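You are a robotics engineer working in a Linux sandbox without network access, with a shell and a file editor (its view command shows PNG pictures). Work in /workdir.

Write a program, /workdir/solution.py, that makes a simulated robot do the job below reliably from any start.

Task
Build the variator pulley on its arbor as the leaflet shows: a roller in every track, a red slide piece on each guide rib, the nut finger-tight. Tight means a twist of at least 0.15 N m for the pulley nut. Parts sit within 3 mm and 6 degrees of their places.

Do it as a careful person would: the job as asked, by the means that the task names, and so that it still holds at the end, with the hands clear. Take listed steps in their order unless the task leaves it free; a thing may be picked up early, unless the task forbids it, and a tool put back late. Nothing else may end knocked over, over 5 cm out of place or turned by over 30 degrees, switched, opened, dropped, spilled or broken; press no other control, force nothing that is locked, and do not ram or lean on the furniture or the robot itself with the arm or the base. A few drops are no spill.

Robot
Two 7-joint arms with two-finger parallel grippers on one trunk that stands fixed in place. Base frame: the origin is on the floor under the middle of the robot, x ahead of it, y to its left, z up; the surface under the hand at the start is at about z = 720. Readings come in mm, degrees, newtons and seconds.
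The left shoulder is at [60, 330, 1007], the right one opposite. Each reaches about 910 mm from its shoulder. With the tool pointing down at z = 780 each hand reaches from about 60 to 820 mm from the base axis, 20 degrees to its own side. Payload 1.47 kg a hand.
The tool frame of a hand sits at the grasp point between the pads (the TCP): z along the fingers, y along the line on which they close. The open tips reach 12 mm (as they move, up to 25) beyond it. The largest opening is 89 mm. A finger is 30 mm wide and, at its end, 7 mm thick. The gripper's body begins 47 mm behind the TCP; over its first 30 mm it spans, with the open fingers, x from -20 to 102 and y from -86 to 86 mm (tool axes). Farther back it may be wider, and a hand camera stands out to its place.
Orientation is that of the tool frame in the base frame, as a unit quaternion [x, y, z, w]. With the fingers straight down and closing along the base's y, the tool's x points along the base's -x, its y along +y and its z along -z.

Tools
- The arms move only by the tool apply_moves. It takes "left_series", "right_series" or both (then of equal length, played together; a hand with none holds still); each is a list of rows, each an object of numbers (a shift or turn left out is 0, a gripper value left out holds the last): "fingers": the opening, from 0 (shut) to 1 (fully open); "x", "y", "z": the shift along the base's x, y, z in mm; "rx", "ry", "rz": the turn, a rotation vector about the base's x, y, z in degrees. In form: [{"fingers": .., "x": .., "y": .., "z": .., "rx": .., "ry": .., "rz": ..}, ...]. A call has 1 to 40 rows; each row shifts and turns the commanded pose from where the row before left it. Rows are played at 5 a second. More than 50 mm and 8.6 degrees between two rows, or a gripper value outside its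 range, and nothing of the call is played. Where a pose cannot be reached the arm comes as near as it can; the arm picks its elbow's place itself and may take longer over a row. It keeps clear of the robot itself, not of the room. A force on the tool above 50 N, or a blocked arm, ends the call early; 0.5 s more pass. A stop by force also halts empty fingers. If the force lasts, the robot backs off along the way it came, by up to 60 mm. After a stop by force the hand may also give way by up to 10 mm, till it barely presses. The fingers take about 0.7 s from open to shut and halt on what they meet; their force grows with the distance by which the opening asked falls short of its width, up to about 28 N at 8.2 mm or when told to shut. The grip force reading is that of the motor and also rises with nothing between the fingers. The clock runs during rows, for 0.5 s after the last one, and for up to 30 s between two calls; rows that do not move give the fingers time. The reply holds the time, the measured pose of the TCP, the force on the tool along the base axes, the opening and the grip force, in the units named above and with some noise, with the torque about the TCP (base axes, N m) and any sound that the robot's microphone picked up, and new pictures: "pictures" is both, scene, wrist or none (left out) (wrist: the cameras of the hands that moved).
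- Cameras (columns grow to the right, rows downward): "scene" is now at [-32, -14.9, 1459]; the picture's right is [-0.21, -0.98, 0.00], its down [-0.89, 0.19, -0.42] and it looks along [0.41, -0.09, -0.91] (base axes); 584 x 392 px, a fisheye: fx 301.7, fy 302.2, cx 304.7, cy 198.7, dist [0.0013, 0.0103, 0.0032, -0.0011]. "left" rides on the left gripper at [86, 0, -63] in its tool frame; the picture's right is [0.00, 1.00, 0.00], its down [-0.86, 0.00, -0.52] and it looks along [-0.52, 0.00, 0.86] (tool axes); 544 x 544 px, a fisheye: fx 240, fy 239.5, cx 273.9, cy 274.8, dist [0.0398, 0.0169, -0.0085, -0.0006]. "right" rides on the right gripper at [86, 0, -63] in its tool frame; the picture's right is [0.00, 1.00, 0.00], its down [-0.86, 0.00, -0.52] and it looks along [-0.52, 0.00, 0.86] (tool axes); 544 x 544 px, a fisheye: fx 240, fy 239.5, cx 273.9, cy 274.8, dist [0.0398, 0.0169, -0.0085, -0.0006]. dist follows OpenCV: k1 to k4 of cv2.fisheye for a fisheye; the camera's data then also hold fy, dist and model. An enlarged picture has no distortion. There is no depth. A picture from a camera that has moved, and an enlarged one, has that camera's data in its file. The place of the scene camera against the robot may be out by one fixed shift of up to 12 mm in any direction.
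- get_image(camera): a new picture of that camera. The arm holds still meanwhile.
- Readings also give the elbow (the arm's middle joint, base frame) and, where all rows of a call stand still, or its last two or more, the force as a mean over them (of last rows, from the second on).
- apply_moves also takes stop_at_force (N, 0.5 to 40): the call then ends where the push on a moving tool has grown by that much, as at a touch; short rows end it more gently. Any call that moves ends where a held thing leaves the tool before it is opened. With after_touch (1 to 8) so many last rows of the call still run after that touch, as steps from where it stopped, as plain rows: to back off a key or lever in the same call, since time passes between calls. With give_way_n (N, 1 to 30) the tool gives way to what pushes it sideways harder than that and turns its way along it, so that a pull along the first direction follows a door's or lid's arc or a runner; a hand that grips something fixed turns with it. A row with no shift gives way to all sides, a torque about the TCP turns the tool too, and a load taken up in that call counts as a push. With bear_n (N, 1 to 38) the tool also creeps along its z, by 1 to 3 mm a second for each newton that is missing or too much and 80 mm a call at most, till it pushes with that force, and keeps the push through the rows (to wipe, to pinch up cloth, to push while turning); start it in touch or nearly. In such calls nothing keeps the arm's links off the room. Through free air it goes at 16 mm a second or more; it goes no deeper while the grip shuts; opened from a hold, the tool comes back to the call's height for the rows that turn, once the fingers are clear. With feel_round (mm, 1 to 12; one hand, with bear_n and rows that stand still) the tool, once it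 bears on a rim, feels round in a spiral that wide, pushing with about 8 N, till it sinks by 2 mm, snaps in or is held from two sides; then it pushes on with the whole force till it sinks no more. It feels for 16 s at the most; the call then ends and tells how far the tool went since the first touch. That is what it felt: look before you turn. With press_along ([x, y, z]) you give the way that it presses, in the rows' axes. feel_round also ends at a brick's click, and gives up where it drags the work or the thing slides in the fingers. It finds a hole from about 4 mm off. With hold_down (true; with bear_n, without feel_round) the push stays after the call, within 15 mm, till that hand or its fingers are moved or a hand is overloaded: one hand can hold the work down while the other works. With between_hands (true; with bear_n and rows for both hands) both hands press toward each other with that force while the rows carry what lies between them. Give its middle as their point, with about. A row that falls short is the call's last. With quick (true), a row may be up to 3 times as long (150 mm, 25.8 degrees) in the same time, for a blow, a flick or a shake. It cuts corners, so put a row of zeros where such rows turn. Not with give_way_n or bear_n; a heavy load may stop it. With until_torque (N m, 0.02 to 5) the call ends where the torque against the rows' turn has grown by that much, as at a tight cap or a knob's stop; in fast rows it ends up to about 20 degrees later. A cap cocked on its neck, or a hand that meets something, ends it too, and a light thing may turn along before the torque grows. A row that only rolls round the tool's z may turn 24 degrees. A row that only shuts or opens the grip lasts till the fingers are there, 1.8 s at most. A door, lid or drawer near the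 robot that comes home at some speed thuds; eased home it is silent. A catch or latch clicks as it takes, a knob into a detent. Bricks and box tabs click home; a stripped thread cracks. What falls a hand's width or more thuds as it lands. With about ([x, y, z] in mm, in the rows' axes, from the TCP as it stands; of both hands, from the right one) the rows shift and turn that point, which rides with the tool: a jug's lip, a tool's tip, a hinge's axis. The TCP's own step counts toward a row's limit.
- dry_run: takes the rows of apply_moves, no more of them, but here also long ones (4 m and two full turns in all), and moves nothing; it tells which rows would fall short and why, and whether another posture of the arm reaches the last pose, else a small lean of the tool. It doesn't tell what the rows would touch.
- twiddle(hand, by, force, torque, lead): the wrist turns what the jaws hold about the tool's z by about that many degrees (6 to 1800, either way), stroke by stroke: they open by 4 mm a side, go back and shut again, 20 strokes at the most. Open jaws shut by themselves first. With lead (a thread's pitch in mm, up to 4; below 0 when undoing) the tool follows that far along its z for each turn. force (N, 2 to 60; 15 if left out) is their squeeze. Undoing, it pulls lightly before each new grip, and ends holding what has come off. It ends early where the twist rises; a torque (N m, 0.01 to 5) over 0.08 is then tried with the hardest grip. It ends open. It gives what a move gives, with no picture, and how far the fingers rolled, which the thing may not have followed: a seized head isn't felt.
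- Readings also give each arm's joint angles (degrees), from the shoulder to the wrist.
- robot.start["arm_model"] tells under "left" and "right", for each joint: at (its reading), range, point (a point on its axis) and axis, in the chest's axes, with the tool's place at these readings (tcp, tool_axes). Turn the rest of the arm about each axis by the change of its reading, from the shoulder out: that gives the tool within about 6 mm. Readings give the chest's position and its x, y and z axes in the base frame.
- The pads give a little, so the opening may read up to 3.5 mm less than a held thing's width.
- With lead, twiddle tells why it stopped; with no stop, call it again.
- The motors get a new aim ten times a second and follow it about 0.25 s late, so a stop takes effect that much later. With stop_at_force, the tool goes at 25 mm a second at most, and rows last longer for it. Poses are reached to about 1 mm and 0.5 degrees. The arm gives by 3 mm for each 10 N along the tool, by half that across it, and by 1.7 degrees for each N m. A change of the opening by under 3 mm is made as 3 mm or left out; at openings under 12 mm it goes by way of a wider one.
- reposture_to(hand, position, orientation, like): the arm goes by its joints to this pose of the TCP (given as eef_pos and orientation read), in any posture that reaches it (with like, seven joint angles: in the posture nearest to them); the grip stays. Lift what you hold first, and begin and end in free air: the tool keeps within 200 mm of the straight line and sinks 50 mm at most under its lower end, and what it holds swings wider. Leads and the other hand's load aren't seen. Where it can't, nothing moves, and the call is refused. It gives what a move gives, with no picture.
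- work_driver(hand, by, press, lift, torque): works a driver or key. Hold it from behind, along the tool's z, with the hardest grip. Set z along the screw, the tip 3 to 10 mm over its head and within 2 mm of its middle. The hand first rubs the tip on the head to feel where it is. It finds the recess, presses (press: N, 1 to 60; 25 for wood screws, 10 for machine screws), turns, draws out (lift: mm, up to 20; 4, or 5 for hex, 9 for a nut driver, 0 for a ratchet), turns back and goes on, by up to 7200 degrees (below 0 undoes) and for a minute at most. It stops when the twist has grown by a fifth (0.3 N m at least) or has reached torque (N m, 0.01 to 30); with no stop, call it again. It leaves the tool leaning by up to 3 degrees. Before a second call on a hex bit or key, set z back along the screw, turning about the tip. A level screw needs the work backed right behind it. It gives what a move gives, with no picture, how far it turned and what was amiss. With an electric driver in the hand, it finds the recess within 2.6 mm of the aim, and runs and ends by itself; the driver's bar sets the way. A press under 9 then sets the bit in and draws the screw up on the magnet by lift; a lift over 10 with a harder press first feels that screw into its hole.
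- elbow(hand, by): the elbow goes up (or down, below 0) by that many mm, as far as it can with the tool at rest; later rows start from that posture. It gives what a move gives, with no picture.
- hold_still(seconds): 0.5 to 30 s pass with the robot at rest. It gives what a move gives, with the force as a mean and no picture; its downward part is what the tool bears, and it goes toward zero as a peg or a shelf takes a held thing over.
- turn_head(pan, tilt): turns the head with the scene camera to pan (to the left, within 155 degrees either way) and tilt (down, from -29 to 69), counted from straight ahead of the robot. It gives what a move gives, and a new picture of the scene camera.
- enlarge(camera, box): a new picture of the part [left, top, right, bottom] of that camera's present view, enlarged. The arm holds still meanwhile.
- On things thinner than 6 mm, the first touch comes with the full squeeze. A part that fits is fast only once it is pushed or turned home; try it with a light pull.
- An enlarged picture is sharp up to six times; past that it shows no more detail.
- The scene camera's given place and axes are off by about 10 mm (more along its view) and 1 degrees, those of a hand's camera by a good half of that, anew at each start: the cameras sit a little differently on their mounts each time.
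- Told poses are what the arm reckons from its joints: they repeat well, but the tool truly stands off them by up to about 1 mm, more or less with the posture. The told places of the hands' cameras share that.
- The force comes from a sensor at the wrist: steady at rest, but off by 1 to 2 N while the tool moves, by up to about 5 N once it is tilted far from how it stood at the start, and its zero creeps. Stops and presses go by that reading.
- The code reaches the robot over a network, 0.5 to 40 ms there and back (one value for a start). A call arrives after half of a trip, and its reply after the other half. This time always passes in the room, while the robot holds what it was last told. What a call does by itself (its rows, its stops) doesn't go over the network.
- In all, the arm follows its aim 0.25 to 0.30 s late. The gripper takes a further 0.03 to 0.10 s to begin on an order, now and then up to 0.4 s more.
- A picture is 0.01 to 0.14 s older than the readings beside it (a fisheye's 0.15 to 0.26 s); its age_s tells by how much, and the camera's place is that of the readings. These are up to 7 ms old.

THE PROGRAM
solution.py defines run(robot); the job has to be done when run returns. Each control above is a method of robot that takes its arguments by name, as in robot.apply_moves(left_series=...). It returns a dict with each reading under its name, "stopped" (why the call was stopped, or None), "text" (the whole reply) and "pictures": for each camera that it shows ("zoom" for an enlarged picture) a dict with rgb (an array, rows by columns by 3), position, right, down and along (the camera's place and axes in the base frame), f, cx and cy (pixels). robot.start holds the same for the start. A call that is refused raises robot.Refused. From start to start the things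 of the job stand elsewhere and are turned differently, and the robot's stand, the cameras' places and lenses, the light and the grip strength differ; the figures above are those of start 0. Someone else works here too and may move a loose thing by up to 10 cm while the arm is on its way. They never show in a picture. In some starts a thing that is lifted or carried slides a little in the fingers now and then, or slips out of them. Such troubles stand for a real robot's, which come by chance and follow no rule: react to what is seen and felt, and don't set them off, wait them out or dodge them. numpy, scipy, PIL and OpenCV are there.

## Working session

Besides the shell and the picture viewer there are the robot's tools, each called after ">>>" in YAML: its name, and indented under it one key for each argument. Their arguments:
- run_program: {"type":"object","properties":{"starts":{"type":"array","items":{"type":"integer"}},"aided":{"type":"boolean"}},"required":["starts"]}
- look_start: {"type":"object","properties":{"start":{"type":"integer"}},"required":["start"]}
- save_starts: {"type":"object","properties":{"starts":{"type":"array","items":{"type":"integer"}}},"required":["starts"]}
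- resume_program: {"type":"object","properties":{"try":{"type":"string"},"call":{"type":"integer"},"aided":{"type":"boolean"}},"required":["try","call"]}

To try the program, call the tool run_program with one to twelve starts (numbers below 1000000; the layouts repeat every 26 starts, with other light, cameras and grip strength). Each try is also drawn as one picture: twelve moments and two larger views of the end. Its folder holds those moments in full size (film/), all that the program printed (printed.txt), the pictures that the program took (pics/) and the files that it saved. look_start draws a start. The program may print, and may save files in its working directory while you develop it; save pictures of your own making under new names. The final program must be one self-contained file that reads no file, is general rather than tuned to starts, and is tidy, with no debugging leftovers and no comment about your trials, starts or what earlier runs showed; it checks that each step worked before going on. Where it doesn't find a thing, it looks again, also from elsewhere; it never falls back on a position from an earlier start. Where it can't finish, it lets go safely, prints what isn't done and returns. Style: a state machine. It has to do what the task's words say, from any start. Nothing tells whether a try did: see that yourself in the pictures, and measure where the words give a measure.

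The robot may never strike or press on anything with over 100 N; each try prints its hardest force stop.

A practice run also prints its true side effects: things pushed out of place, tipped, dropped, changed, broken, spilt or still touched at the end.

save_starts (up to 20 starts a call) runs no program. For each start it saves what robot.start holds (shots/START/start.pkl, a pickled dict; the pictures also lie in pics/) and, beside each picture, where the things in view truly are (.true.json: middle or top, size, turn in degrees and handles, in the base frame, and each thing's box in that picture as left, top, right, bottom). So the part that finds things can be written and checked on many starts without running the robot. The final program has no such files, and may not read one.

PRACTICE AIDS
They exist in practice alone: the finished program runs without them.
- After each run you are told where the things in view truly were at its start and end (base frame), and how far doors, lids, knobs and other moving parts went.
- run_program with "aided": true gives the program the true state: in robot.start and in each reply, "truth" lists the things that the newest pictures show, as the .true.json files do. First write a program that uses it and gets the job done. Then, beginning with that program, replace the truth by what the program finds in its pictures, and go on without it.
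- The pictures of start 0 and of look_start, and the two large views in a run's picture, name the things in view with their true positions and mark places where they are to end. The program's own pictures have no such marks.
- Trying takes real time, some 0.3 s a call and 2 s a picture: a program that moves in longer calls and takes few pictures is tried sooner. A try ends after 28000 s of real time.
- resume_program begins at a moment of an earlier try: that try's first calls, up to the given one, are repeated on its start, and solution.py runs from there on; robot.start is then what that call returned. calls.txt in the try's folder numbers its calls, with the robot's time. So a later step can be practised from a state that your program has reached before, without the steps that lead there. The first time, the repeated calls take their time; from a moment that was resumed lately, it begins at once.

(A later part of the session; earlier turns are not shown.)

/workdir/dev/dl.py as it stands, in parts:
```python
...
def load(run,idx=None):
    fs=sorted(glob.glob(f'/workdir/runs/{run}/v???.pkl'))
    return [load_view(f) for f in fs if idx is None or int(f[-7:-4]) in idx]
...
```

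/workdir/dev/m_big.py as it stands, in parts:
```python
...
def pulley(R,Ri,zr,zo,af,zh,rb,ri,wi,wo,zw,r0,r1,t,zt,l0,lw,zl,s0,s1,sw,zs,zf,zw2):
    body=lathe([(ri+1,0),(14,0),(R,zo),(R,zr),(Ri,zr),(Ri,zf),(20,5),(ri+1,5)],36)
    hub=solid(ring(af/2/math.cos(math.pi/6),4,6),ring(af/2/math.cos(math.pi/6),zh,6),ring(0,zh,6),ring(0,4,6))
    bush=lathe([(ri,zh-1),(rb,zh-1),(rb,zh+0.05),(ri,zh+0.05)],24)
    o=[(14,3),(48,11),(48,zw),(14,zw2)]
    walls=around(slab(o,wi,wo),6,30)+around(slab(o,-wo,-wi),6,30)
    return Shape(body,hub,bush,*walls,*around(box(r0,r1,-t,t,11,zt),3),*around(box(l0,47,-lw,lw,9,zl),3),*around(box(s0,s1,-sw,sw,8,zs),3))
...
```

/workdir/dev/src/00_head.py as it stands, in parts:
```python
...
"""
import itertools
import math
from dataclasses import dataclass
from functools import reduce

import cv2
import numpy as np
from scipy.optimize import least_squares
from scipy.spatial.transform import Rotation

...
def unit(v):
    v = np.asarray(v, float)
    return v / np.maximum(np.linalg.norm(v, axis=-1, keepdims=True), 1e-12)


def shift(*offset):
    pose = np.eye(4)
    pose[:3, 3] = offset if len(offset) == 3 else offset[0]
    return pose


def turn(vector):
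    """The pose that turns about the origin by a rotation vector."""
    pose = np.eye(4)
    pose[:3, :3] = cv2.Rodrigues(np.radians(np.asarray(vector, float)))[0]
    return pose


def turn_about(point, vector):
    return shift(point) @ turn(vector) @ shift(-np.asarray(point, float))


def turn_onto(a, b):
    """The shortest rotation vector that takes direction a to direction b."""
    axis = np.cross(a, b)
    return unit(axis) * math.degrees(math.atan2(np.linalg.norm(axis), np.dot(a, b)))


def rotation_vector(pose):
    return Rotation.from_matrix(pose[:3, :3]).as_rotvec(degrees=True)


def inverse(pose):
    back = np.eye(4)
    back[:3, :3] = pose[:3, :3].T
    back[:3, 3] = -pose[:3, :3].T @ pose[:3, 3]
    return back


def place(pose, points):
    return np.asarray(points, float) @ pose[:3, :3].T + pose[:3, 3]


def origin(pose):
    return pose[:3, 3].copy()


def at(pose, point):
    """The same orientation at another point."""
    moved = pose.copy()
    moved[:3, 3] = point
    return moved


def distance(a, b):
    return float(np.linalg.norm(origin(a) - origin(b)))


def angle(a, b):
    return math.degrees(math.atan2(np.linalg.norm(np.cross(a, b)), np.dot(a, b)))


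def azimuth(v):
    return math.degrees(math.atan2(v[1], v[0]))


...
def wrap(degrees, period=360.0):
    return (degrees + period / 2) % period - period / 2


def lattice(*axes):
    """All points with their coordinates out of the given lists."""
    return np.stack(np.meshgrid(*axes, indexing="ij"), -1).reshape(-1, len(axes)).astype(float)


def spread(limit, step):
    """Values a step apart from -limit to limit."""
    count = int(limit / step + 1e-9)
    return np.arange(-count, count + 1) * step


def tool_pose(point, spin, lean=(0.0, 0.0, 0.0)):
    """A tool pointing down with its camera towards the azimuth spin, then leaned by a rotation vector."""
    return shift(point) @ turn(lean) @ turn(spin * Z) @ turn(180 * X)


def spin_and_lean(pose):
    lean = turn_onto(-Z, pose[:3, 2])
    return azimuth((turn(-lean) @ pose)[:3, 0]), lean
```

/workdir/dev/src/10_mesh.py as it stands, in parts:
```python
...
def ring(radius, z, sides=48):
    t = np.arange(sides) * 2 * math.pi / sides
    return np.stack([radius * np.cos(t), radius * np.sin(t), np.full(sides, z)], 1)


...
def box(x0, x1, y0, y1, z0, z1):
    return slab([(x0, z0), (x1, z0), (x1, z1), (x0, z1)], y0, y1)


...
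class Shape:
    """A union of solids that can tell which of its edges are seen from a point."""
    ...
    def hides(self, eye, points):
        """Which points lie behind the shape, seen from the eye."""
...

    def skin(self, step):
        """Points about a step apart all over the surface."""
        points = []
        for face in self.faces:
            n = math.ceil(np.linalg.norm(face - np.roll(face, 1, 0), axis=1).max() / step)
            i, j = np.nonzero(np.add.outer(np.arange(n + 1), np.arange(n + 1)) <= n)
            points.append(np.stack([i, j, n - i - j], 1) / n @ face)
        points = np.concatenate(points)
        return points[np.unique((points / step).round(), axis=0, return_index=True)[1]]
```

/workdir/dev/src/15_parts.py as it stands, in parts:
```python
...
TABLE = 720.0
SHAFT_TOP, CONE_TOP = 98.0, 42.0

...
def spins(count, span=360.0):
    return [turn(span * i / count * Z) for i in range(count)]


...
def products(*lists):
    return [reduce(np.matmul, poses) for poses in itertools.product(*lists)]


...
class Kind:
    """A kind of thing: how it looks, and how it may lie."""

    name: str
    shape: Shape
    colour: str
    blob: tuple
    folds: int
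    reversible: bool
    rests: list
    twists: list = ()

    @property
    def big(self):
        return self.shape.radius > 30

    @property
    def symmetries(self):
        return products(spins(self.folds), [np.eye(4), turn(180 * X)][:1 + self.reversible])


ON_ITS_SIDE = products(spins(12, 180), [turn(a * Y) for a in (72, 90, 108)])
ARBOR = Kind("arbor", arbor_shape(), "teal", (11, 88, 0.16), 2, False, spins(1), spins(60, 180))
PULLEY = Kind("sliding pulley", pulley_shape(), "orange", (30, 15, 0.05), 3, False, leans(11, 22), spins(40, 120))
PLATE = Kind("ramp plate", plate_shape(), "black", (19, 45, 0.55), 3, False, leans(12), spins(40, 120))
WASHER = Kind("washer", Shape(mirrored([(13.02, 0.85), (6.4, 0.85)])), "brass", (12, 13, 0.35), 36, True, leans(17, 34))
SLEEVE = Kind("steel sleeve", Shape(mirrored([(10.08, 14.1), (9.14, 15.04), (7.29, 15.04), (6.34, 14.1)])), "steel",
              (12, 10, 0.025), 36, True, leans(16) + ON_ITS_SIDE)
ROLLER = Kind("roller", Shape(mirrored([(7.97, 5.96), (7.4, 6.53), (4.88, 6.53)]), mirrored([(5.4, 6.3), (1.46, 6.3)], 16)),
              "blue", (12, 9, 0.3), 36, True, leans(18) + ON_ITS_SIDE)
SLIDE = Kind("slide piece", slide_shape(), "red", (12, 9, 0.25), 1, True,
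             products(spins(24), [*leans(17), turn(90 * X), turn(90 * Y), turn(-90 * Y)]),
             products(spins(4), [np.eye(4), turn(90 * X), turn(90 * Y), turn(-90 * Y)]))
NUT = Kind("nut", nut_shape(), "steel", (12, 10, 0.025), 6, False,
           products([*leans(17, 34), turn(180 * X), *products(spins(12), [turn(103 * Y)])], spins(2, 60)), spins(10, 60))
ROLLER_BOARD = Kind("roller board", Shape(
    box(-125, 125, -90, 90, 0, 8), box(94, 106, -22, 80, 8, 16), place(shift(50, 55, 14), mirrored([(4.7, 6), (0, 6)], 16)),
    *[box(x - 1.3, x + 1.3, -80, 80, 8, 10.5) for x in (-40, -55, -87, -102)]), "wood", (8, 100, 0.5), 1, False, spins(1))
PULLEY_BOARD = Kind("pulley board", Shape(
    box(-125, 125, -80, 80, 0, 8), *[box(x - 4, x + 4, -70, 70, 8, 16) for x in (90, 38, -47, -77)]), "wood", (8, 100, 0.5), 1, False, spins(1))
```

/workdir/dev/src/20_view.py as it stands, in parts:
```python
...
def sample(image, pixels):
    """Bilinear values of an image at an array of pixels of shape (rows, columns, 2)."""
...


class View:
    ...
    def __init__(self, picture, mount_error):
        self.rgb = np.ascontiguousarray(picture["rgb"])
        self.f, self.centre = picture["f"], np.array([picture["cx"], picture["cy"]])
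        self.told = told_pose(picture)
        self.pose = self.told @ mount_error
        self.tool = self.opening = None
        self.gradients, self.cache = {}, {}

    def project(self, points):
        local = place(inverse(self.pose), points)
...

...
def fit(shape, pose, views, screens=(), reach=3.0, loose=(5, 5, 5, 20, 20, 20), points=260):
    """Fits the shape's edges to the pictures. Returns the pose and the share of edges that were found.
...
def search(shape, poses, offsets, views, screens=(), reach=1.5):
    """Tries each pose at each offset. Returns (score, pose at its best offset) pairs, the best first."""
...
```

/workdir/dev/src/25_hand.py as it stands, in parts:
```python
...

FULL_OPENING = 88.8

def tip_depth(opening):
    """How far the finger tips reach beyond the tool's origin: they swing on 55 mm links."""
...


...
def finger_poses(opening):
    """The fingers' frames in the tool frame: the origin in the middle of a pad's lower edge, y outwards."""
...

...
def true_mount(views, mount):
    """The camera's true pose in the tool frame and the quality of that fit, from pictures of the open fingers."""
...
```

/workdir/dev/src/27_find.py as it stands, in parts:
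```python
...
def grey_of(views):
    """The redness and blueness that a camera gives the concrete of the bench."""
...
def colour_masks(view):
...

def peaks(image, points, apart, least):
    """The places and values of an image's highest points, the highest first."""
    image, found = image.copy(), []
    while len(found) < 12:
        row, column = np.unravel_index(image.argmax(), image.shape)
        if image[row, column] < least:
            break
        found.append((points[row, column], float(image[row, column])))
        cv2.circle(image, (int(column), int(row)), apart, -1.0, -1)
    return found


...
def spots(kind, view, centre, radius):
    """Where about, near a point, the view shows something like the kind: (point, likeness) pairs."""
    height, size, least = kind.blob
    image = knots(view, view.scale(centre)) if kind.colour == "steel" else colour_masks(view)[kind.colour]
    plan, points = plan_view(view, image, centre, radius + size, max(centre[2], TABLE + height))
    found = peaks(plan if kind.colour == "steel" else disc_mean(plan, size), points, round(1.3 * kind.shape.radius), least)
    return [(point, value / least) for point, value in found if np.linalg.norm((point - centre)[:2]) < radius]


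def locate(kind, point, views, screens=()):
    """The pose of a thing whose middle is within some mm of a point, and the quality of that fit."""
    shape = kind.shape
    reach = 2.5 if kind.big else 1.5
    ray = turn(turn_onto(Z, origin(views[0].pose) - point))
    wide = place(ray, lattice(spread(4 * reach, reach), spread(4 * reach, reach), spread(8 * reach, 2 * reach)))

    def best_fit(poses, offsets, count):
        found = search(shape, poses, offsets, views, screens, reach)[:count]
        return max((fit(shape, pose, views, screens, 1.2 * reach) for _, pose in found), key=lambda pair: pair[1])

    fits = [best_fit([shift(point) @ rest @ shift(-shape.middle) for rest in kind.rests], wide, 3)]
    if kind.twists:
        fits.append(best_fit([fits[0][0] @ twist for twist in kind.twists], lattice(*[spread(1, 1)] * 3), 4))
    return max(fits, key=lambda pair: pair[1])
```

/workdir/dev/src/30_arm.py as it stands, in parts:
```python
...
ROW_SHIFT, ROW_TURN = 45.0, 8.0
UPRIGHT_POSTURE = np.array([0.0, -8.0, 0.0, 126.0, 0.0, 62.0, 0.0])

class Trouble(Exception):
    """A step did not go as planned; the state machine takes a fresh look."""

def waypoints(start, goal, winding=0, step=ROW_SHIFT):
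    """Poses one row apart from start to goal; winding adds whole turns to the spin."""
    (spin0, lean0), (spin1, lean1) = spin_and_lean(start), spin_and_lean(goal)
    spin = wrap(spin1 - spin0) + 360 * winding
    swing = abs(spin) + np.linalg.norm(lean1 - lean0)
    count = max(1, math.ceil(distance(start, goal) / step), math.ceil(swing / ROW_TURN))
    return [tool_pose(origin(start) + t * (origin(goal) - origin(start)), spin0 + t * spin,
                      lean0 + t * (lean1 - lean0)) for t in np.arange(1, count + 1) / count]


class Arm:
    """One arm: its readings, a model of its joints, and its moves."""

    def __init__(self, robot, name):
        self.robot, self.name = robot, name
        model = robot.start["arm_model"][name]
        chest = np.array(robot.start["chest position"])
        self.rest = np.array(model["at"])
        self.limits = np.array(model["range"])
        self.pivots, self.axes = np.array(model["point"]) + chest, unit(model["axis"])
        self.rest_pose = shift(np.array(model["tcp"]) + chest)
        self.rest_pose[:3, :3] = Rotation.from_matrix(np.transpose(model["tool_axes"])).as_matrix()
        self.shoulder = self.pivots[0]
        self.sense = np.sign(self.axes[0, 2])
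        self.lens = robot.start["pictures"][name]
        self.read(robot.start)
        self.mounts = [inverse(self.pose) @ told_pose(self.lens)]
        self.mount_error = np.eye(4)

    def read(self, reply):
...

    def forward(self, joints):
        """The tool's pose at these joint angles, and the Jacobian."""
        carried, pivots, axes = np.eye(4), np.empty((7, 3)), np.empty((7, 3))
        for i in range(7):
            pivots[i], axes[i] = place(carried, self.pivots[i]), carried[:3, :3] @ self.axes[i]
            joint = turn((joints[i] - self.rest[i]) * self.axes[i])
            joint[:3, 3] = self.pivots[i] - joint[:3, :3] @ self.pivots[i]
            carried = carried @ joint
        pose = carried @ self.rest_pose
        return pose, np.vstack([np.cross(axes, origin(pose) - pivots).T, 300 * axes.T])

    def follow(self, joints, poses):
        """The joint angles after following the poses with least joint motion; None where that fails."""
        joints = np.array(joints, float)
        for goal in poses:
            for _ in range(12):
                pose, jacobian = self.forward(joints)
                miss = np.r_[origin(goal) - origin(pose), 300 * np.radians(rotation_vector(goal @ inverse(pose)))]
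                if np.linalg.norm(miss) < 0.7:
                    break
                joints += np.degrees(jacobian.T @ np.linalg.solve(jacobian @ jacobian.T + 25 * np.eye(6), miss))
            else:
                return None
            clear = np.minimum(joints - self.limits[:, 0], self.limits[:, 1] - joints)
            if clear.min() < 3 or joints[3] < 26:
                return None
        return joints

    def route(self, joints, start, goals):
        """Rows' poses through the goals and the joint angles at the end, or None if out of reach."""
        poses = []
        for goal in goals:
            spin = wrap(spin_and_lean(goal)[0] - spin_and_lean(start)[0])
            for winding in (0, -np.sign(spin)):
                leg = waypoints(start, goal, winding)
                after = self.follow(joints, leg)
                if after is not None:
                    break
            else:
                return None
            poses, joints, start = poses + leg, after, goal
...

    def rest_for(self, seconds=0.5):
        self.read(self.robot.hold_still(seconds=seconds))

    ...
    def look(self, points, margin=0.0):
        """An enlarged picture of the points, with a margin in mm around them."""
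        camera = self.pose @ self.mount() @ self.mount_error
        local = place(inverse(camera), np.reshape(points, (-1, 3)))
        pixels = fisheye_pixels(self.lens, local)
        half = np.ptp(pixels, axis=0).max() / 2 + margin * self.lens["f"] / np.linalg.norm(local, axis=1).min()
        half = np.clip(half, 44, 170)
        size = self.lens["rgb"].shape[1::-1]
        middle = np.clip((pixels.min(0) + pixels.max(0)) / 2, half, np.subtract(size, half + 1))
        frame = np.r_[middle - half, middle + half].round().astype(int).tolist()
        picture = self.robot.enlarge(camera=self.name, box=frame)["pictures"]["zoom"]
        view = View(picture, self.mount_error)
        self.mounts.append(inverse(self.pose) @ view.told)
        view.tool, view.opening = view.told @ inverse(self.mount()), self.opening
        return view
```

```bash
cd /workdir && cut -c1-420 runs/016_start22/moves.txt; cat runs/016_start22/log.txt
```

```text
1 5.7 reposture_to left {'hand': 'left', 'position': [468.6583331475657, 450.2810930103016, 965.4465101207024], 'orientation': [0.5000529603956376, 0.8659948190330498, 8.595506868612249e-05, 5.3096143868663105e-05], 'like': [-16.409615939209402, -8.0, 0.0, 126.0, 0.0, 62.0, 103.59038406079058]} -> [468.5, 450.2, 965.5] [-0.4, -0.2, 0.2] [0.04, -0.06, 0.0] 88.8 0.0 [-11.0, -8.1, -5.2, 126.1, -0.8, 62.0, 104.2] 
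2 6.6 apply_moves left {'rows': 2, 'sum': [-68.5, -20.2, 34.5, 0.1, 0.1, 0.0], 'f': []} -> [399.4, 430.3, 998.9] [-0.5, -0.3, -0.2] [0.03, -0.06, -0.01] 88.8 0.0 [-16.6, -23.8, 0.2, 134.8, -0.1, 68.8, 103.6] 
3 12.4 reposture_to right {'hand': 'right', 'position': [468.82351101518935, -450.26626818767977, 965.3885355814048], 'orientation': [-0.49997838970463226, 0.8660378755532849, 6.472208917110557e-05, -6.120920730057344e-05], 'like': [-16.378588259330538, -8.0, 0.0, 126.0, 0.0, 62.0, 103.62141174066943]} -> [468.9, -450.5, 965.3] [-0.1, 0.3, 0.2] [-0.04, -0.01, 0.0] 88.8 0.1 [-11.4, -8.0, -4.9, 126.0, -0.7, 62.0, 104.3
4 13.5 apply_moves right {'rows': 2, 'sum': [-68.9, 20.5, 34.7, -0.2, 0.0, 0.3], 'f': []} -> [400.2, -429.7, 1000.3] [0.0, -0.1, 0.2] [0.02, 0.0, 0.0] 88.8 0.2 [-16.0, -23.6, -0.2, 134.5, -0.2, 69.0, 103.4] 
5 14.6 turn_head right {'pan': 0, 'tilt': 50} -> [399.3, -429.6, 1000.0] [0.3, 0.1, 0.2] [-0.03, 0.04, 0.01] 88.8 0.0 [-16.0, -23.7, -0.3, 134.6, -0.2, 69.1, 103.4] 
6 17.2 apply_moves left {'rows': 10, 'sum': [260.6, -297.3, -118.9, -0.3, 0.0, -10.0], 'f': [40.0]} -> [660.8, 132.2, 879.9] [-1.0, -0.9, -0.1] [0.1, -0.1, 0.0] 40.3 0.1 [7.1, 37.4, 15.4, 80.0, -10.1, 64.1, 133.7] 
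7 18.1 apply_moves left {'rows': 2, 'sum': [-0.8, 0.8, -86.9, 0.1, -0.2, 0.0], 'f': []} -> [660.6, 133.9, 794.7] [-0.4, 0.3, 0.7] [-0.05, -0.08, 0.0] 40.3 0.1 [7.9, 43.3, 13.3, 84.7, -11.1, 53.2, 134.2] 
8 19.0 elbow left {'hand': 'left', 'by': 300} -> [660.1, 134.1, 794.3] [-0.6, 0.2, -0.1] [-0.03, -0.1, 0.01] 40.3 0.0 [7.9, 43.3, 13.3, 84.9, -11.1, 53.1, 134.2] left hand out of reach, approached as far as the arm can: row 1
9 20.0 hold_still left {'seconds': 0.5} -> [660.1, 134.1, 794.3] [-0.6, 0.2, -0.1] [-0.03, -0.09, 0.01] 40.3 0.0 [7.9, 43.3, 13.3, 84.9, -11.1, 53.1, 134.2] 
10 21.1 apply_moves left {'rows': 1, 'sum': [0.0, 0.0, 0.0, 0.0, 0.0, 0.0], 'f': [0.0]} -> [660.1, 134.2, 794.2] [-1.7, 0.3, 0.6] [0.0, -0.07, -0.01] 11.6 27.9 [7.9, 43.3, 13.3, 84.9, -11.1, 53.2, 134.3] 
11 22.1 hold_still left {'seconds': 0.5} -> [660.1, 134.2, 794.2] [-2.0, 0.3, 0.6] [0.03, -0.1, -0.01] 11.6 27.8 [7.9, 43.2, 13.3, 84.9, -11.1, 53.1, 134.3] 
12 22.9 apply_moves left {'rows': 1, 'sum': [0.0, 0.0, 3.0, 0.0, 0.0, 0.0], 'f': []} -> [660.1, 134.2, 794.2] [0.3, -0.6, -3.4] [-0.02, -0.1, 0.04] 11.6 27.8 [7.9, 43.2, 13.3, 85.0, -11.1, 53.1, 134.3] 
13 23.9 hold_still left {'seconds': 0.5} -> [660.1, 134.2, 794.2] [1.7, -0.8, -7.0] [-0.08, -0.1, 0.08] 11.6 28.1 [7.9, 43.2, 13.3, 85.0, -11.1, 53.1, 134.3] 
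14 24.6 apply_moves left {'rows': 1, 'sum': [0.0, 0.0, 3.0, 0.0, 0.0, 0.0], 'f': []} -> [660.1, 134.2, 794.2] [3.3, -1.5, -10.5] [-0.06, -0.17, 0.05] 11.6 28.1 [7.9, 43.1, 13.2, 85.0, -11.0, 53.0, 134.3] 
15 25.6 hold_still left {'seconds': 0.5} -> [660.1, 134.2, 794.2] [2.8, -1.7, -10.3] [-0.01, -0.23, 0.05] 11.6 27.6 [7.9, 43.1, 13.2, 85.0, -11.0, 53.1, 134.3] 
16 26.4 apply_moves left {'rows': 1, 'sum': [0.0, 0.0, 3.0, 0.0, 0.0, 0.0], 'f': []} -> [659.1, 134.9, 794.8] [1.8, -0.4, -13.8] [-0.04, -0.1, 0.04] 11.6 27.0 [8.0, 43.1, 13.2, 84.9, -10.9, 53.5, 134.3] 
17 27.4 hold_still left {'seconds': 0.5} -> [659.1, 134.8, 795.7] [-0.8, 1.8, -14.9] [0.01, -0.1, 0.05] 11.6 28.0 [8.1, 42.9, 13.1, 85.2, -11.1, 53.3, 134.5] 
18 28.9 apply_moves left {'rows': 5, 'sum': [-50.0, 0.0, 0.0, 0.0, 0.0, 0.0], 'f': []} -> [614.1, 134.3, 802.4] [5.1, 0.5, -10.6] [-0.01, -0.09, 0.08] 11.6 28.4 [6.1, 34.2, 15.5, 99.3, -11.8, 47.3, 137.3] 
19 29.9 hold_still left {'seconds': 0.5} -> [614.1, 134.3, 802.4] [4.4, 1.0, -9.9] [-0.02, -0.11, 0.04] 11.6 28.1 [6.1, 34.2, 15.5, 99.3, -11.8, 47.4, 137.2] 
20 31.3 apply_moves left {'rows': 4, 'sum': [0.0, 0.0, -9.4, 0.0, 0.0, 0.0], 'f': []} -> [614.1, 134.3, 802.4] [-3.5, 4.4, 6.0] [0.04, 0.15, 0.03] 11.6 27.3 [6.2, 34.3, 15.4, 99.2, -11.8, 47.4, 137.1] 
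21 32.3 hold_still left {'seconds': 0.5} -> [614.1, 134.3, 802.4] [-3.5, 4.3, 6.1] [0.06, 0.15, 0.03] 11.6 27.9 [6.2, 34.3, 15.4, 99.2, -11.8, 47.4, 137.1] 
22 33.6 apply_moves left {'rows': 4, 'sum': [-20.0, 0.0, 0.0, 0.0, 0.0, 0.0], 'f': []} -> [598.7, 133.9, 801.4] [7.7, 1.8, 0.0] [-0.08, 0.15, 0.08] 11.6 27.9 [6.0, 31.6, 15.7, 104.0, -11.2, 44.7, 137.6] 
23 34.6 hold_still left {'seconds': 0.5} -> [598.7, 133.9, 801.4] [8.1, 1.6, -0.3] [-0.1, 0.15, 0.08] 11.6 28.0 [6.0, 31.6, 15.7, 104.0, -11.2, 44.7, 137.6] 
24 36.0 apply_moves left {'rows': 4, 'sum': [-20.0, 0.0, 0.0, 0.0, 0.0, 0.0], 'f': []} -> [579.2, 133.8, 799.8] [8.2, 1.8, -2.4] [-0.08, 0.07, 0.11] 11.6 27.8 [6.1, 28.8, 15.8, 108.8, -10.9, 42.7, 138.4] 
25 37.0 hold_still left {'seconds': 0.5} -> [579.2, 133.8, 799.8] [7.7, 2.0, -1.5] [-0.09, 0.06, 0.12] 11.6 28.2 [6.1, 28.8, 15.8, 108.8, -10.9, 42.7, 138.3] 
26 38.3 apply_moves left {'rows': 4, 'sum': [-20.0, 0.0, 0.0, 0.0, 0.0, 0.0], 'f': []} -> [557.0, 133.8, 798.5] [5.9, 3.0, -3.4] [-0.1, 0.03, 0.15] 11.6 28.0 [6.3, 25.8, 16.1, 113.9, -10.4, 40.8, 139.1] 
27 39.3 hold_still left {'seconds': 0.5} -> [556.9, 133.8, 798.5] [5.8, 2.3, -3.5] [-0.12, 0.03, 0.1] 11.6 28.0 [6.3, 25.7, 16.1, 113.9, -10.5, 40.7, 139.1] 
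28 40.9 apply_moves left {'rows': 1, 'sum': [0.0, 0.0, 0.0, 0.0, 0.0, 0.0], 'f': [40.0]} -> [557.3, 133.6, 799.0] [-0.3, 0.0, 0.2] [0.0, -0.05, 0.01] 40.3 0.1 [6.4, 25.8, 16.0, 113.8, -10.4, 40.8, 139.0] 
29 42.0 apply_moves left {'rows': 2, 'sum': [0.0, 0.0, 90.0, 0.0, 0.0, 0.0], 'f': []} -> [549.8, 134.1, 883.2] [-0.9, -0.1, -0.2] [0.01, -0.14, 0.0] 40.3 0.0 [5.7, 16.5, 17.4, 111.3, -6.1, 52.7, 136.2] 
{'name': 'pulley arbor', 'centre': [660.0, 133.0, 769.0], 'size': [130.0, 140.0, 98.0], 'yaw': -79.0, 'tilt': 0, 'foot_top_z': [720.0, 818.0]}
```

```bash
cd /workdir
python3 - <<'E'
import pickle
d=pickle.load(open('/workdir/shots/0/start.pkl','rb'))
print(d['arm_model']['left']['range'], d['arm_model']['right']['range'], d.keys(), d['pictures']['scene'].keys())
import numpy as np
for s in range(26):
    d=pickle.load(open(f'/workdir/shots/{s}/start.pkl','rb'))
    print(s,np.round(d['left_eef_pos']),np.round(d['right_eef_pos']),end='; ')
E
dev/py <<'E'
V=load('015_start0',range(1,9)); print([(v.rgb.shape,round(v.f)) for v in V])
E
grep -h "enlarge scene\|'camera': 'scene'" runs/*/moves.txt | head -3; ls runs/004_start0/pics runs/005_start0/pics 2>/dev/null | head
```

```text
[[-175.0, 175.0], [-116.0, 118.0], [-175.0, 175.0], [-3.0, 181.0], [-175.0, 175.0], [-95.0, 178.0], [-175.0, 175.0]] [[-175.0, 175.0], [-116.0, 118.0], [-175.0, 175.0], [-3.0, 181.0], [-175.0, 175.0], [-95.0, 178.0], [-175.0, 175.0]] dict_keys(['stopped', 'text', 'clock', 'left_eef_pos', 'left_orientation', 'left_force', 'left_wrist_torque', 'left_grip_width', 'left_grasp_force', 'left_joint angles', 'left_elbow', 'right_eef_pos', 'right_orientation', 'right_force', 'right_wrist_torque', 'right_grip_width', 'right_grasp_force', 'right_joint angles', 'right_elbow', 'chest position', 'chest axes',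 'head pan, tilt', 'pictures', 'arm_model']) dict_keys(['position', 'right', 'down', 'along', 'f', 'cx', 'cy', 'fy', 'dist', 'model', 'age_s', 'rgb'])
0 [ 389.   47. 1079.] [ 447. -358. 1008.]; 1 [ 447.  122. 1037.] [ 412. -212. 1023.]; 2 [ 462.  -13. 1054.] [ 406. -346. 1045.]; 3 [ 426.  179. 1017.] [ 419. -198. 1060.]; 4 [ 434.  160. 1005.] [ 410. -215. 1063.]; 5 [460. -56. 999.] [ 424. -479. 1065.]; 6 [451. 103. 984.] [ 390. -250. 1047.]; 7 [462. -22. 974.] [ 436. -470. 1006.]; 8 [ 424.  185. 1061.] [ 427. -178. 1006.]; 9 [ 393.  245. 1049.] [ 448. -116.  978.]; 10 [490. 253. 984.] [ 412. -211. 1046.]; 11 [ 409.  216. 1062.] [ 486. -252. 1016.]; 12 [458.  66. 981.] [ 370. -278. 1078.]; 13 [ 384.  258. 1079.] [ 389.  -46. 1076.]; 14 [ 390.   29. 1078.] [ 386. -310. 1012.]; 15 [ 414.  208. 1052.] [453. -96. 988.]; 16 [443. 132. 987.] [ 396. -240. 1050.]; 17 [ 385.   71. 1076.] [ 373. -274. 1074.]; 18 [ 459.   58. 1003.] [ 468. -308.  978.]; 19 [ 474.  248. 1016.] [ 430. -171. 1027.]; 20 [ 391.   30. 1057.] [ 401. -332. 1078.]; 21 [ 428.  177. 1001.] [ 441. -244.  992.]; 22 [ 456.  200. 1069.] [ 520. -303. 1025.]; 23 [ 421.  192. 1046.] [ 416. -201. 1045.]; 24 [ 393.  246. 1074.] [ 494. -194.  979.]; 25 [520.  89. 989.] [ 388. -252. 1072.]; [((544, 544, 3), 514), ((544, 544, 3), 515), ((544, 544, 3), 524), ((544, 544, 3), 525), ((544, 544, 3), 688), ((544, 544, 3), 693), ((544, 544, 3), 725), ((544, 544, 3), 725)]
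runs/004_start0/pics:
003_zoom.png
005_zoom.png

runs/005_start0/pics:
003_zoom.png
```

```bash
cd /workdir/dev && git add -A >/dev/null 2>&1; git -c user.name=a -c user.email=a@b commit -qm perception; python3 - <<'E'
import re
p='/workdir/dev/src/00_head.py'; s=open(p).read()
s=s.replace('''import itertools
import math
from dataclasses import dataclass
from functools import reduce
''','''import copy
import itertools
import math
from dataclasses import dataclass
from enum import Enum, auto
from functools import lru_cache, reduce
''').replace("from scipy.optimize import least_squares\n","")
s=s.replace('''def origin(pose):
    return pose[:3, 3].copy()
''','''def origin(pose):
    return pose[..., :3, 3].copy()


def raised(pose, height):
    return shift(0, 0, height) @ pose
''').replace('''def angle(a, b):''','''def apart(a, b):
    """The distance between points as seen from above."""
    return np.linalg.norm(np.subtract(a, b)[..., :2], axis=-1)


def angle(a, b):''')
open(p,'w').write(s)

p='/workdir/dev/src/27_find.py'; s=open(p).read()
s=s.replace("def peaks(image, points, apart, least):","def peaks(image, points, spacing, least):").replace("int(row)), apart, -1.0","int(row)), spacing, -1.0")
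s=s.replace("np.linalg.norm((point - centre)[:2]) < radius","apart(point, centre) < radius")
i=s.index("def locate")
s=s[:i]+'''def locate(kind, point, views, screens=()):
    """The pose of a thing whose middle is within some mm of a point, and the quality of that fit."""
    shape = kind.shape
    reach = max(1.5, shape.radius / 22)
    if kind.level:
        point, loose = np.r_[point[:2], TABLE + shape.middle[2]], (15, 15, 2, 0.3, 0.3, 20)
        wide = lattice(spread(8 * reach, reach), spread(8 * reach, reach), [0])
    else:
        ray, loose = turn(turn_onto(Z, origin(views[0].pose) - point)), (5, 5, 5, 20, 20, 20)
        wide = place(ray, lattice(spread(4 * reach, reach), spread(4 * reach, reach), spread(8 * reach, 2 * reach)))

    def best_fit(poses, offsets, count):
        found = search(shape, poses, offsets, views, screens, reach)[:count]
        return max((fit(shape, pose, views, screens, 1.2 * reach, loose) for _, pose in found), key=lambda pair: pair[1])

    fits = [best_fit([shift(point) @ rest @ shift(-shape.middle) for rest in kind.rests], wide, 3)]
    if kind.twists:
        fits.append(best_fit([fits[0][0] @ twist for twist in kind.twists], lattice(*[spread(1, 1)] * 3), 4))
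    return max(fits, key=lambda pair: pair[1])


def label_behind(pose, views):
    """Whether the label of the arbor's base lies towards the pose's y."""
    lead = 0.0
    for view in views:
        points = lattice(spread(30, 3), [-62, -58, -54, 54, 58, 62], [11.5])
        points = points[~ARBOR.shape.hides(place(inverse(pose), origin(view.pose)), points)]
        teal = sample(np.float32(colour_masks(view)["teal"]), view.project(place(pose, points))[None])[0]
        lead += ((0.5 - teal) * np.sign(points[:, 1])).sum()
    return lead > 0


def pose_in_hand(kind, expected, view):
    """The pose of a held part in the tool frame, and the quality of that fit. The pads hold it in their plane."""
    view = copy.copy(view)
    view.pose, view.tool = inverse(view.tool) @ view.pose, np.eye(4)
    loose = (2, 0.3, 2, 6, 15, 20 if kind.big else 6)
    swings = [turn_about(origin(expected), a * Y) @ expected for a in spread(32, 8)]
    guesses = [expected, search(kind.shape, swings, lattice(spread(8, 0.8), [0], spread(8, 0.8)), [view], reach=0.8)[0][1]]
    return max((fit(kind.shape, guess, [view], reach=1.5, loose=loose) for guess in guesses), key=lambda pair: pair[1])
'''
open(p,'w').write(s)

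p='/workdir/dev/src/15_parts.py'; s=open(p).read()
s=s.replace('''    @property
    def symmetries(self):
        return products(spins(self.folds), [np.eye(4), turn(180 * X)][:1 + self.reversible])
''','''    @property
    def level(self):
        return self.shape.radius > 80

    def alike(self, pose):
        """All the poses in which it would lie just the same."""
        if self.folds == ROUND:
            pose = pose @ turn(azimuth(pose[2]) * Z)
        return pose @ np.array(products(spins(self.folds), [np.eye(4), turn(180 * X)][:1 + self.reversible]))
''').replace("SHAFT_TOP, CONE_TOP = 98.0, 42.0","SHAFT_TOP = 98.0\nROUND = 36").replace(", 36, True",", ROUND, True")
s=s.replace('(30, 15, 0.05)','(30, 15, 0.11)').replace('(12, 10, 0.025)','(12, 10, 0.08)').replace('(8, 100, 0.5), 1, False, spins(1))','(8, 100, 0.45), 1, False, ASKEW)')
s=s.replace("ARBOR = Kind","ASKEW = [turn(a * Z) for a in spread(45, 3)]\nARBOR = Kind")
s+='''
SMALL_PARTS = (ROLLER, SLIDE, WASHER, SLEEVE, NUT)
BIG_THINGS = (ARBOR, ROLLER_BOARD, PULLEY_BOARD, PULLEY, PLATE)

# The leaflet and the stored goods around the work place, in the frame of the roller board.
SURROUNDINGS = Shape(*[box(180 + 0.85 * z, 500, -200, 265, z, z + 6) for z in range(0, 240, 6)],
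                     box(225, 500, 265, 800, 0, 350), box(100, 500, -800, -250, 0, 500))


@dataclass(eq=False)
class Thing:
    kind: Kind
    pose: np.ndarray

    @property
    def middle(self):
        return place(self.pose, self.kind.shape.middle)


@dataclass(eq=False)
class Seat:
    """A part's place in the leaflet, in the frame of the arbor or of the sliding pulley.

    entry is the height over it at which the part meets what guides it, fall how far it may be left
    to slide down by itself, and runs how far outwards it may be let go.
    """

    kind: Kind
    carrier: Kind
    pose: np.ndarray
    entry: float
    fall: float
    runs: tuple = (0,)


SEATS = [
    Seat(WASHER, ARBOR, shift(0, 0, 43), 56, 46),
    Seat(SLEEVE, ARBOR, shift(0, 0, 59), 54, 30),
    Seat(PULLEY, ARBOR, shift(0, 0, 44) @ turn(90 * Z), 30, 15),
    *[Seat(ROLLER, PULLEY, spin @ turn(30 * Z) @ shift(23.6, 0, 14.6) @ turn(90 * X), 10.7, 8.5, (1, 2, 3, 4, 5, 6, 7))
      for spin in spins(6)],
    *[Seat(SLIDE, PULLEY, spin @ shift(40.5, 0, 25.6), 11.8, 2) for spin in spins(3)],
    Seat(PLATE, PULLEY, shift(0, 0, 30), 24, 1),
    Seat(WASHER, ARBOR, shift(0, 0, 86), 13, 8),
    Seat(NUT, ARBOR, shift(0, 0, 95), 3, 0)]
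'''
open(p,'w').write(s)

p='/workdir/dev/src/20_view.py'; s=open(p).read()
s=s.replace("self.tool = self.opening = None","self.tool = self.opening = self.grey = None")
open(p,'w').write(s)

p='/workdir/dev/src/10_mesh.py'; s=open(p).read()
s=s[:s.index("\n    def skin")]
open(p,'w').write(s)

p='/workdir/dev/src/25_hand.py'; s=open(p).read()
s=s.replace("FULL_OPENING = 88.8","FULL_OPENING, PAD_HALF = 88.8, 15.0")
s+='''

def shell(x0, x1, y0, y1, z0, z1, step):
    """Points at most a step apart on the faces of a box."""
    low, high = (x0, y0, z0), (x1, y1, z1)
    points = lattice(*[np.linspace(a, b, math.ceil((b - a) / step) + 1) for a, b in zip(low, high)])
    return points[((points == low) | (points == high)).any(1)]


@lru_cache
def hand_points(opening, coarse=1):
    """Points on the fingers and on the rest of the hand, in the tool frame."""
    finger = np.r_[shell(-15.3, 15.3, 0, 7.2, -16, 0, 2.6 * coarse), shell(-15.3, 15.3, 0, 7.2, -38, -20, 4 * coarse),
                   shell(-8, 8, 9, 11, -9, -6, 3 * coarse), shell(-8, 8, 11, 14.2, -36, -11, 4 * coarse)]
    knuckle = shell(-16, 16, 2, 38, -70, -40, 8 * coarse)
    body = np.r_[shell(-20, 20, -84, 84, -77, -47, 12 * coarse), shell(-42, 42, -66, 66, -230, -77, 22 * coarse),
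                 shell(20, 112, -26, 26, -100, -47, 12 * coarse)]
    fingers, knuckles = (np.concatenate([place(pose, part) for pose in finger_poses(opening)]) for part in (finger, knuckle))
    return fingers, np.r_[knuckles, body]
'''
open(p,'w').write(s)
E
cat > src/28_relief.py <<'E'
# ---------------------------------------------------------------- keeping clear

class Relief:
    """The bench and what stands on it, as heights over a grid of 1 mm."""

    CORNER, SIZE = np.array([100, -800]), (1100, 1600)

    def __init__(self, solids):
        self.heights, self.widened = np.full(self.SIZE, TABLE, np.float32), {}
        faces = np.concatenate([np.empty((0, 3, 3)), *[place(pose, shape.faces) for shape, pose in solids]])
        tops = faces[..., 2].max(1)
        corners = ((faces[..., :2] - self.CORNER)[..., ::-1] * 8).round().astype(np.int32)
        for i in np.argsort(tops):
            cv2.fillConvexPoly(self.heights, corners[i], max(float(tops[i]), TABLE), shift=3)

    def under(self, x, y, margin=0):
        """The greatest heights within a margin of places."""
        if margin not in self.widened:
            side = 2 * margin + 1
            self.widened[margin] = cv2.dilate(self.heights, cv2.getStructuringElement(cv2.MORPH_ELLIPSE, (side, side)))
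        row, column = (np.clip(v + np.float32(0.5 - corner), 0, size - 1).astype(np.int32)
                       for v, corner, size in zip((x, y), self.CORNER, self.SIZE))
        return self.widened[margin][row, column]

    def gaps(self, poses, points, margin):
        """For each pose, the least height over the relief of points in its frame."""
        points, gaps = np.float32(np.c_[points, np.ones(len(points))]).T, np.empty(len(poses))
        for first in range(0, len(poses), 500):
            x, y, z = (np.float32(poses[first:first + 500])[:, k] @ points for k in range(3))
            gaps[first:first + 500] = (z - self.under(x, y, margin)).min(1)
        return gaps

    def hand_gaps(self, poses, opening, margin=1, least=-5.0):
        """For each tool pose, how far the hand could sink. Gaps under the least are only rough."""
        poses = np.asarray(poses)
        gaps = np.full(len(poses), np.inf)
        for coarse in (5, 1):
            fingers, rest = hand_points(round(opening), coarse)
            open_ = gaps >= least
            gaps[open_] = np.minimum(self.gaps(poses[open_], fingers, margin), self.gaps(poses[open_], rest, margin + 4) - 4)
        return gaps
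E
python3 - <<'E'
p='/workdir/dev/src/30_arm.py'; s=open(p).read()
a=s.index("def waypoints"); b=s.index("class Arm")
s=s[:a]+'''def waypoints(start, goal, step=ROW_SHIFT):
    """Poses one row apart from start to goal."""
    (spin0, lean0), (spin1, lean1) = spin_and_lean(start), spin_and_lean(goal)
    spin = wrap(spin1 - spin0)
    swing = abs(spin) + np.linalg.norm(lean1 - lean0)
    count = max(1, math.ceil(distance(start, goal) / step), math.ceil(swing / ROW_TURN))
    return [tool_pose(origin(start) + t * (origin(goal) - origin(start)), spin0 + t * spin,
                      lean0 + t * (lean1 - lean0)) for t in np.arange(1, count + 1) / count]


'''+s[b:]
s=s.replace("UPRIGHT_POSTURE =","FULL_STRETCH = 638.0\nUPRIGHT_POSTURE =")
s=s.replace("        self.mount_error = np.eye(4)\n","        self.mount_error, self.grey = np.eye(4), None\n        side = np.sign(self.shoulder[1])\n        self.home = tool_pose((400, 430 * side, 1000), 120 * side)\n")
a=s.index("    def forward"); b=s.index("    def rest_for")
s=s[:a]+'''    def forward(self, joints):
        """The tool's pose at these joint angles, and the joints' pivots and axes."""
        carried, pivots, axes = np.eye(4), np.empty((7, 3)), np.empty((7, 3))
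        for i in range(7):
            pivots[i], axes[i] = place(carried, self.pivots[i]), carried[:3, :3] @ self.axes[i]
            joint = turn((joints[i] - self.rest[i]) * self.axes[i])
            joint[:3, 3] = self.pivots[i] - joint[:3, :3] @ self.pivots[i]
            carried = carried @ joint
        return carried @ self.rest_pose, pivots, axes

    def follow(self, joints, poses):
        """The joint angles after following the poses with least joint motion; None where that fails."""
        joints = np.array(joints, float)
        for goal in poses:
            for _ in range(12):
                pose, pivots, axes = self.forward(joints)
                miss = np.r_[origin(goal) - origin(pose), 300 * np.radians(rotation_vector(goal @ inverse(pose)))]
                if np.linalg.norm(miss) < 0.7:
                    break
                jacobian = np.vstack([np.cross(axes, origin(pose) - pivots).T, 300 * axes.T])
                joints += np.degrees(jacobian.T @ np.linalg.solve(jacobian @ jacobian.T + 25 * np.eye(6), miss))
            else:
                return None
            clear = np.minimum(joints - self.limits[:, 0], self.limits[:, 1] - joints)
            if clear.min() < 2 or joints[3] < 26 or pivots[:, 2].min() < TABLE + 85:
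                return None
        return joints

    def upright(self, goal):
        """The posture high over the bench, elbow up, from which the goal lies straight ahead."""
        bearing = azimuth(origin(goal) - 250 * goal[:3, 2] - self.shoulder)
        joints = UPRIGHT_POSTURE.copy()
        joints[0] = self.sense * np.clip(bearing, -60, 60)
        joints[6] = np.clip(self.sense * wrap(self.sense * joints[0] - spin_and_lean(goal)[0]), -170, 170)
        return joints

    def posture(self, goal):
        """The joint angles, elbow up, that reach the goal; None if it is out of reach."""
        joints = self.upright(goal)
        return self.follow(joints, waypoints(self.forward(joints)[0], goal, 90))

    def strain(self, poses):
        """How awkward tool poses are: leaning, near full stretch or near the end of the wrist's roll."""
        axis = poses[..., :3, 2]
        wrist = origin(poses) - 247 * axis - self.shoulder
        along = (wrist * axis).sum(-1)
        across = wrist - along[..., None] * axis
        stretch = np.hypot(along, np.linalg.norm(across, axis=-1) - 76)
        roll, lean = (np.degrees(np.arccos(np.clip(cosine, -1, 1)))
                      for cosine in ((unit(across) * poses[..., :3, 0]).sum(-1), -axis[..., 2]))
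        strain = lean / 20 + np.maximum(stretch + 20 - FULL_STRETCH, 0) / 10 + np.maximum(roll - 145, 0) / 15
        return np.where((stretch < FULL_STRETCH) & (stretch > 210) & (roll < 168) & (lean < 66), strain, np.inf)

    def hover(self, pose):
        """A pose high over the pose, from which the arm can go down to it; None if there is none."""
        inwards = unit((self.shoulder - origin(pose)) * [1, 1, 0])
        for back in (0, 15, 35):
            high = at(pose, np.r_[pose[:2, 3], max(CRUISE, pose[2, 3] + 25)] + back * inwards)
            joints = self.posture(high) if np.isfinite(self.strain(high)) else None
            if joints is not None:
                return None if self.follow(joints, [raised(pose, 25), pose]) is None else high
        return None

    def reposture(self, joints):
        pose = self.forward(joints)[0]
        quaternion = Rotation.from_matrix(pose[:3, :3]).as_quat()
        try:
            stop = self.read(self.robot.reposture_to(hand=self.name, position=origin(pose).tolist(),
                                                     orientation=quaternion.tolist(), like=joints.tolist()))["stopped"]
        except self.robot.Refused as refusal:
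            stop = refusal
        if stop:
            raise Trouble(f"the {self.name} arm could not change its posture: {stop}")

    def travel(self, goal, relief):
        """Moves high over the bench: straight if that ends in a good posture, else by the joints."""
        def clear(poses):
            return relief.hand_gaps(poses, FULL_OPENING, 4).min() > 12

        joints = self.posture(goal)
        if joints is None:
            raise Trouble(f"the {self.name} arm cannot reach {origin(goal).round()}")
        rows = waypoints(self.pose, goal)
        after = self.follow(self.joints, rows)
        if after is None or len(rows) > 14 or np.abs(after - joints).max() > 25 or not clear(rows):
            if not clear([self.forward(between)[0] for between in np.linspace(self.joints, joints, 30)]):
                self.reposture(self.upright(self.pose))
                self.reposture(self.upright(goal))
            self.reposture(joints)
        if distance(self.pose, goal) > 3 or len(waypoints(self.pose, goal)) > 1:
            self.go(goal)

    def play(self, poses, opening=None, **options):
        """Moves through the poses, a row each. Returns why it stopped early, or None."""
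        for first in range(0, len(poses), 40):
            rows, aim = [], self.pose
            for pose in poses[first:first + 40]:
                step = np.r_[origin(pose) - origin(aim), rotation_vector(pose @ inverse(aim))]
                rows.append(dict(zip(("x", "y", "z", "rx", "ry", "rz"), step.round(4).tolist())))
                aim = pose
            if opening is not None:
                rows[0]["fingers"] = float(np.clip(opening / FULL_OPENING, 0, 1))
            reply = self.read(self.robot.apply_moves(**{self.name + "_series": rows}, **options))
            if reply["stopped"]:
                return reply["stopped"]
        return None

    def go(self, *goals, opening=None, step=ROW_SHIFT):
        """Moves through free air."""
        rows = [row for a, b in zip((self.pose, *goals), goals) for row in waypoints(a, b, step)]
        stop = self.play(rows, opening)
        if stop or distance(self.pose, goals[-1]) > 12:
            raise Trouble(f"the {self.name} arm stopped: {stop or 'it fell short'}")

    def settle(self, goal, within):
        """Moves to the goal, and corrects what the joints' friction leaves."""
        for _ in range(6):
            miss = origin(goal) - origin(self.pose)
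            if np.linalg.norm(miss * [1, 1, 0.3]) < within and np.linalg.norm(rotation_vector(goal @ inverse(self.pose))) < 0.6:
                break
            self.go(goal, step=20)

    def feel(self, goal, force, step=2.0):
        """Moves slowly to the goal. Returns whether it met something on the way."""
        return bool(self.play(waypoints(self.pose, goal, step), stop_at_force=force))

    def grip(self, opening):
        self.play([self.pose], opening)

'''+s[b:]
s=s.replace("FULL_STRETCH = 638.0","FULL_STRETCH, CRUISE = 638.0, TABLE + 160")
s=s.replace("view.tool, view.opening = view.told @ inverse(self.mount()), self.opening","view.tool, view.opening, view.grey = view.told @ inverse(self.mount()), self.opening, self.grey")
s+='''
    def calibrate(self):
        """Finds the camera's true mount and colour cast."""
        self.rest_for()
        views = [self.look([place(self.pose, (0, side * FULL_OPENING / 2, -4))], 38) for side in (-1, 1)]
        mount, score = true_mount(views, self.mount())
        if score < 0.35:
            raise Trouble(f"the {self.name} camera does not show its fingers clearly")
        self.mount_error, self.grey = inverse(self.mount()) @ mount, grey_of(views)

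    def vantages(self, point, far, sides, relief, spin):
        """Tool poses near that spin that show a point to the camera from so far, from angles to either side."""
        outwards = unit((point - self.shoulder) * [1, 1, 0])
        sights = [shift(-origin(self.mount()) - far * unit([-0.36, math.tan(math.radians(side)), 1])) for side in sides]
        twists, leans_ = lattice(spread(180, 15), [0, 10, 20, 30]).T
        poses = np.array([tool_pose(point, spin + twist, lean * np.cross(outwards, Z)) @ sights
                          for twist, lean in zip(twists, leans_)])
        costs = self.strain(poses).max(1) + np.abs(twists) / 90
        for i in np.argsort(costs)[:np.isfinite(costs).sum()]:
            if relief.hand_gaps(poses[i], FULL_OPENING, 4).min() > 15 and all(self.posture(p) is not None for p in poses[i]):
                return sorted(poses[i], key=lambda pose: distance(pose, self.pose))
        return []
'''
open(p,'w').write(s)
E
cat > src/40_plan.py <<'E'
# ---------------------------------------------------------------- grips

@dataclass(eq=False)
class Grips:
    """Ways to hold a part across one width: tool poses in the part's frame, and how weak each is."""

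    width: float
    poses: np.ndarray
    costs: np.ndarray
    final: bool = True

    @property
    def opening(self):
        return self.width + 6


def pinches(width, patch, pitches, rolls=(0,), frame=np.eye(4), floor=-np.inf, final=True, cost=0.0):
    """Grips along the frame's y on a patch of (x, z) points, with the pads' corners above the floor."""
    patch, poses, costs = np.insert(np.array(patch, float), 1, 0, axis=1), [], []
    for pitch, roll, side, bite in itertools.product(pitches, rolls, spread(10.5, 3.5), (1.3, 3, 4.3, 5.5, 7.5, 10, 15)):
        tool = turn(roll * X) @ turn(pitch * Y) @ turn(180 * X)
        x, _, z = place(inverse(tool), patch).T
        middle, tip = x[z < z.min() + bite].mean() + side, z.min() + bite
        depth = np.minimum(tip - z, PAD_HALF - np.abs(x - middle)).max()
        lowest = place(tool, [(middle - PAD_HALF, 0, tip), (middle + PAD_HALF, 0, tip)])[:, 2].min()
        if depth > min(2.5, 0.6 * np.ptp(patch[:, 2])) and lowest > floor and tip < z.max() + 8:
            poses.append(frame @ tool @ shift(middle, 0, tip - tip_depth(width)))
            costs.append(cost + 16 / depth + abs(roll) / 6 + abs(side) / 14)
    return Grips(width, np.array(poses), np.array(costs), final)


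def stripe(z0, z1):
    return lattice([0], np.linspace(z0, z1, 15))


GRIPS = {
    WASHER: [pinches(26, stripe(-1, 1), spread(18, 6), spread(14, 7))],
    SLEEVE: [pinches(20, stripe(-14, 14), spread(60, 7.5))],
    PULLEY: [pinches(31.15, lattice(spread(6, 3), [18, 21, 24]), spread(8, 4), frame=turn(side * Z), floor=18) for side in (0, 180)],
    PLATE: [pinches(36, stripe(3, 10.2), spread(28, 7), frame=spin, floor=2.6) for spin in spins(8, 120)],
    ROLLER: [pinches(13, ring(7.4, 0, 24)[:, :2], [0]), pinches(16, stripe(-6, 6), spread(90, 10), final=False)],
    SLIDE: [pinches(13, lattice(spread(5, 2.5), spread(7.8, 2.6)), spread(21, 7)),
            pinches(13, lattice(spread(5, 2.5), spread(7.8, 2.6)), spread(90, 10), final=False),
            *[pinches(11, lattice(spread(6, 3), spread(7.8, 2.6)), spread(90, 10), frame=turn(side * Z), final=False) for side in (-90, 90)]],
    NUT: [pinches(19.1, lattice(spread(4, 2), [4, 8, 12]), spread(60, 10), floor=1)],
}
E
```

```text
bash: git: command not found
```

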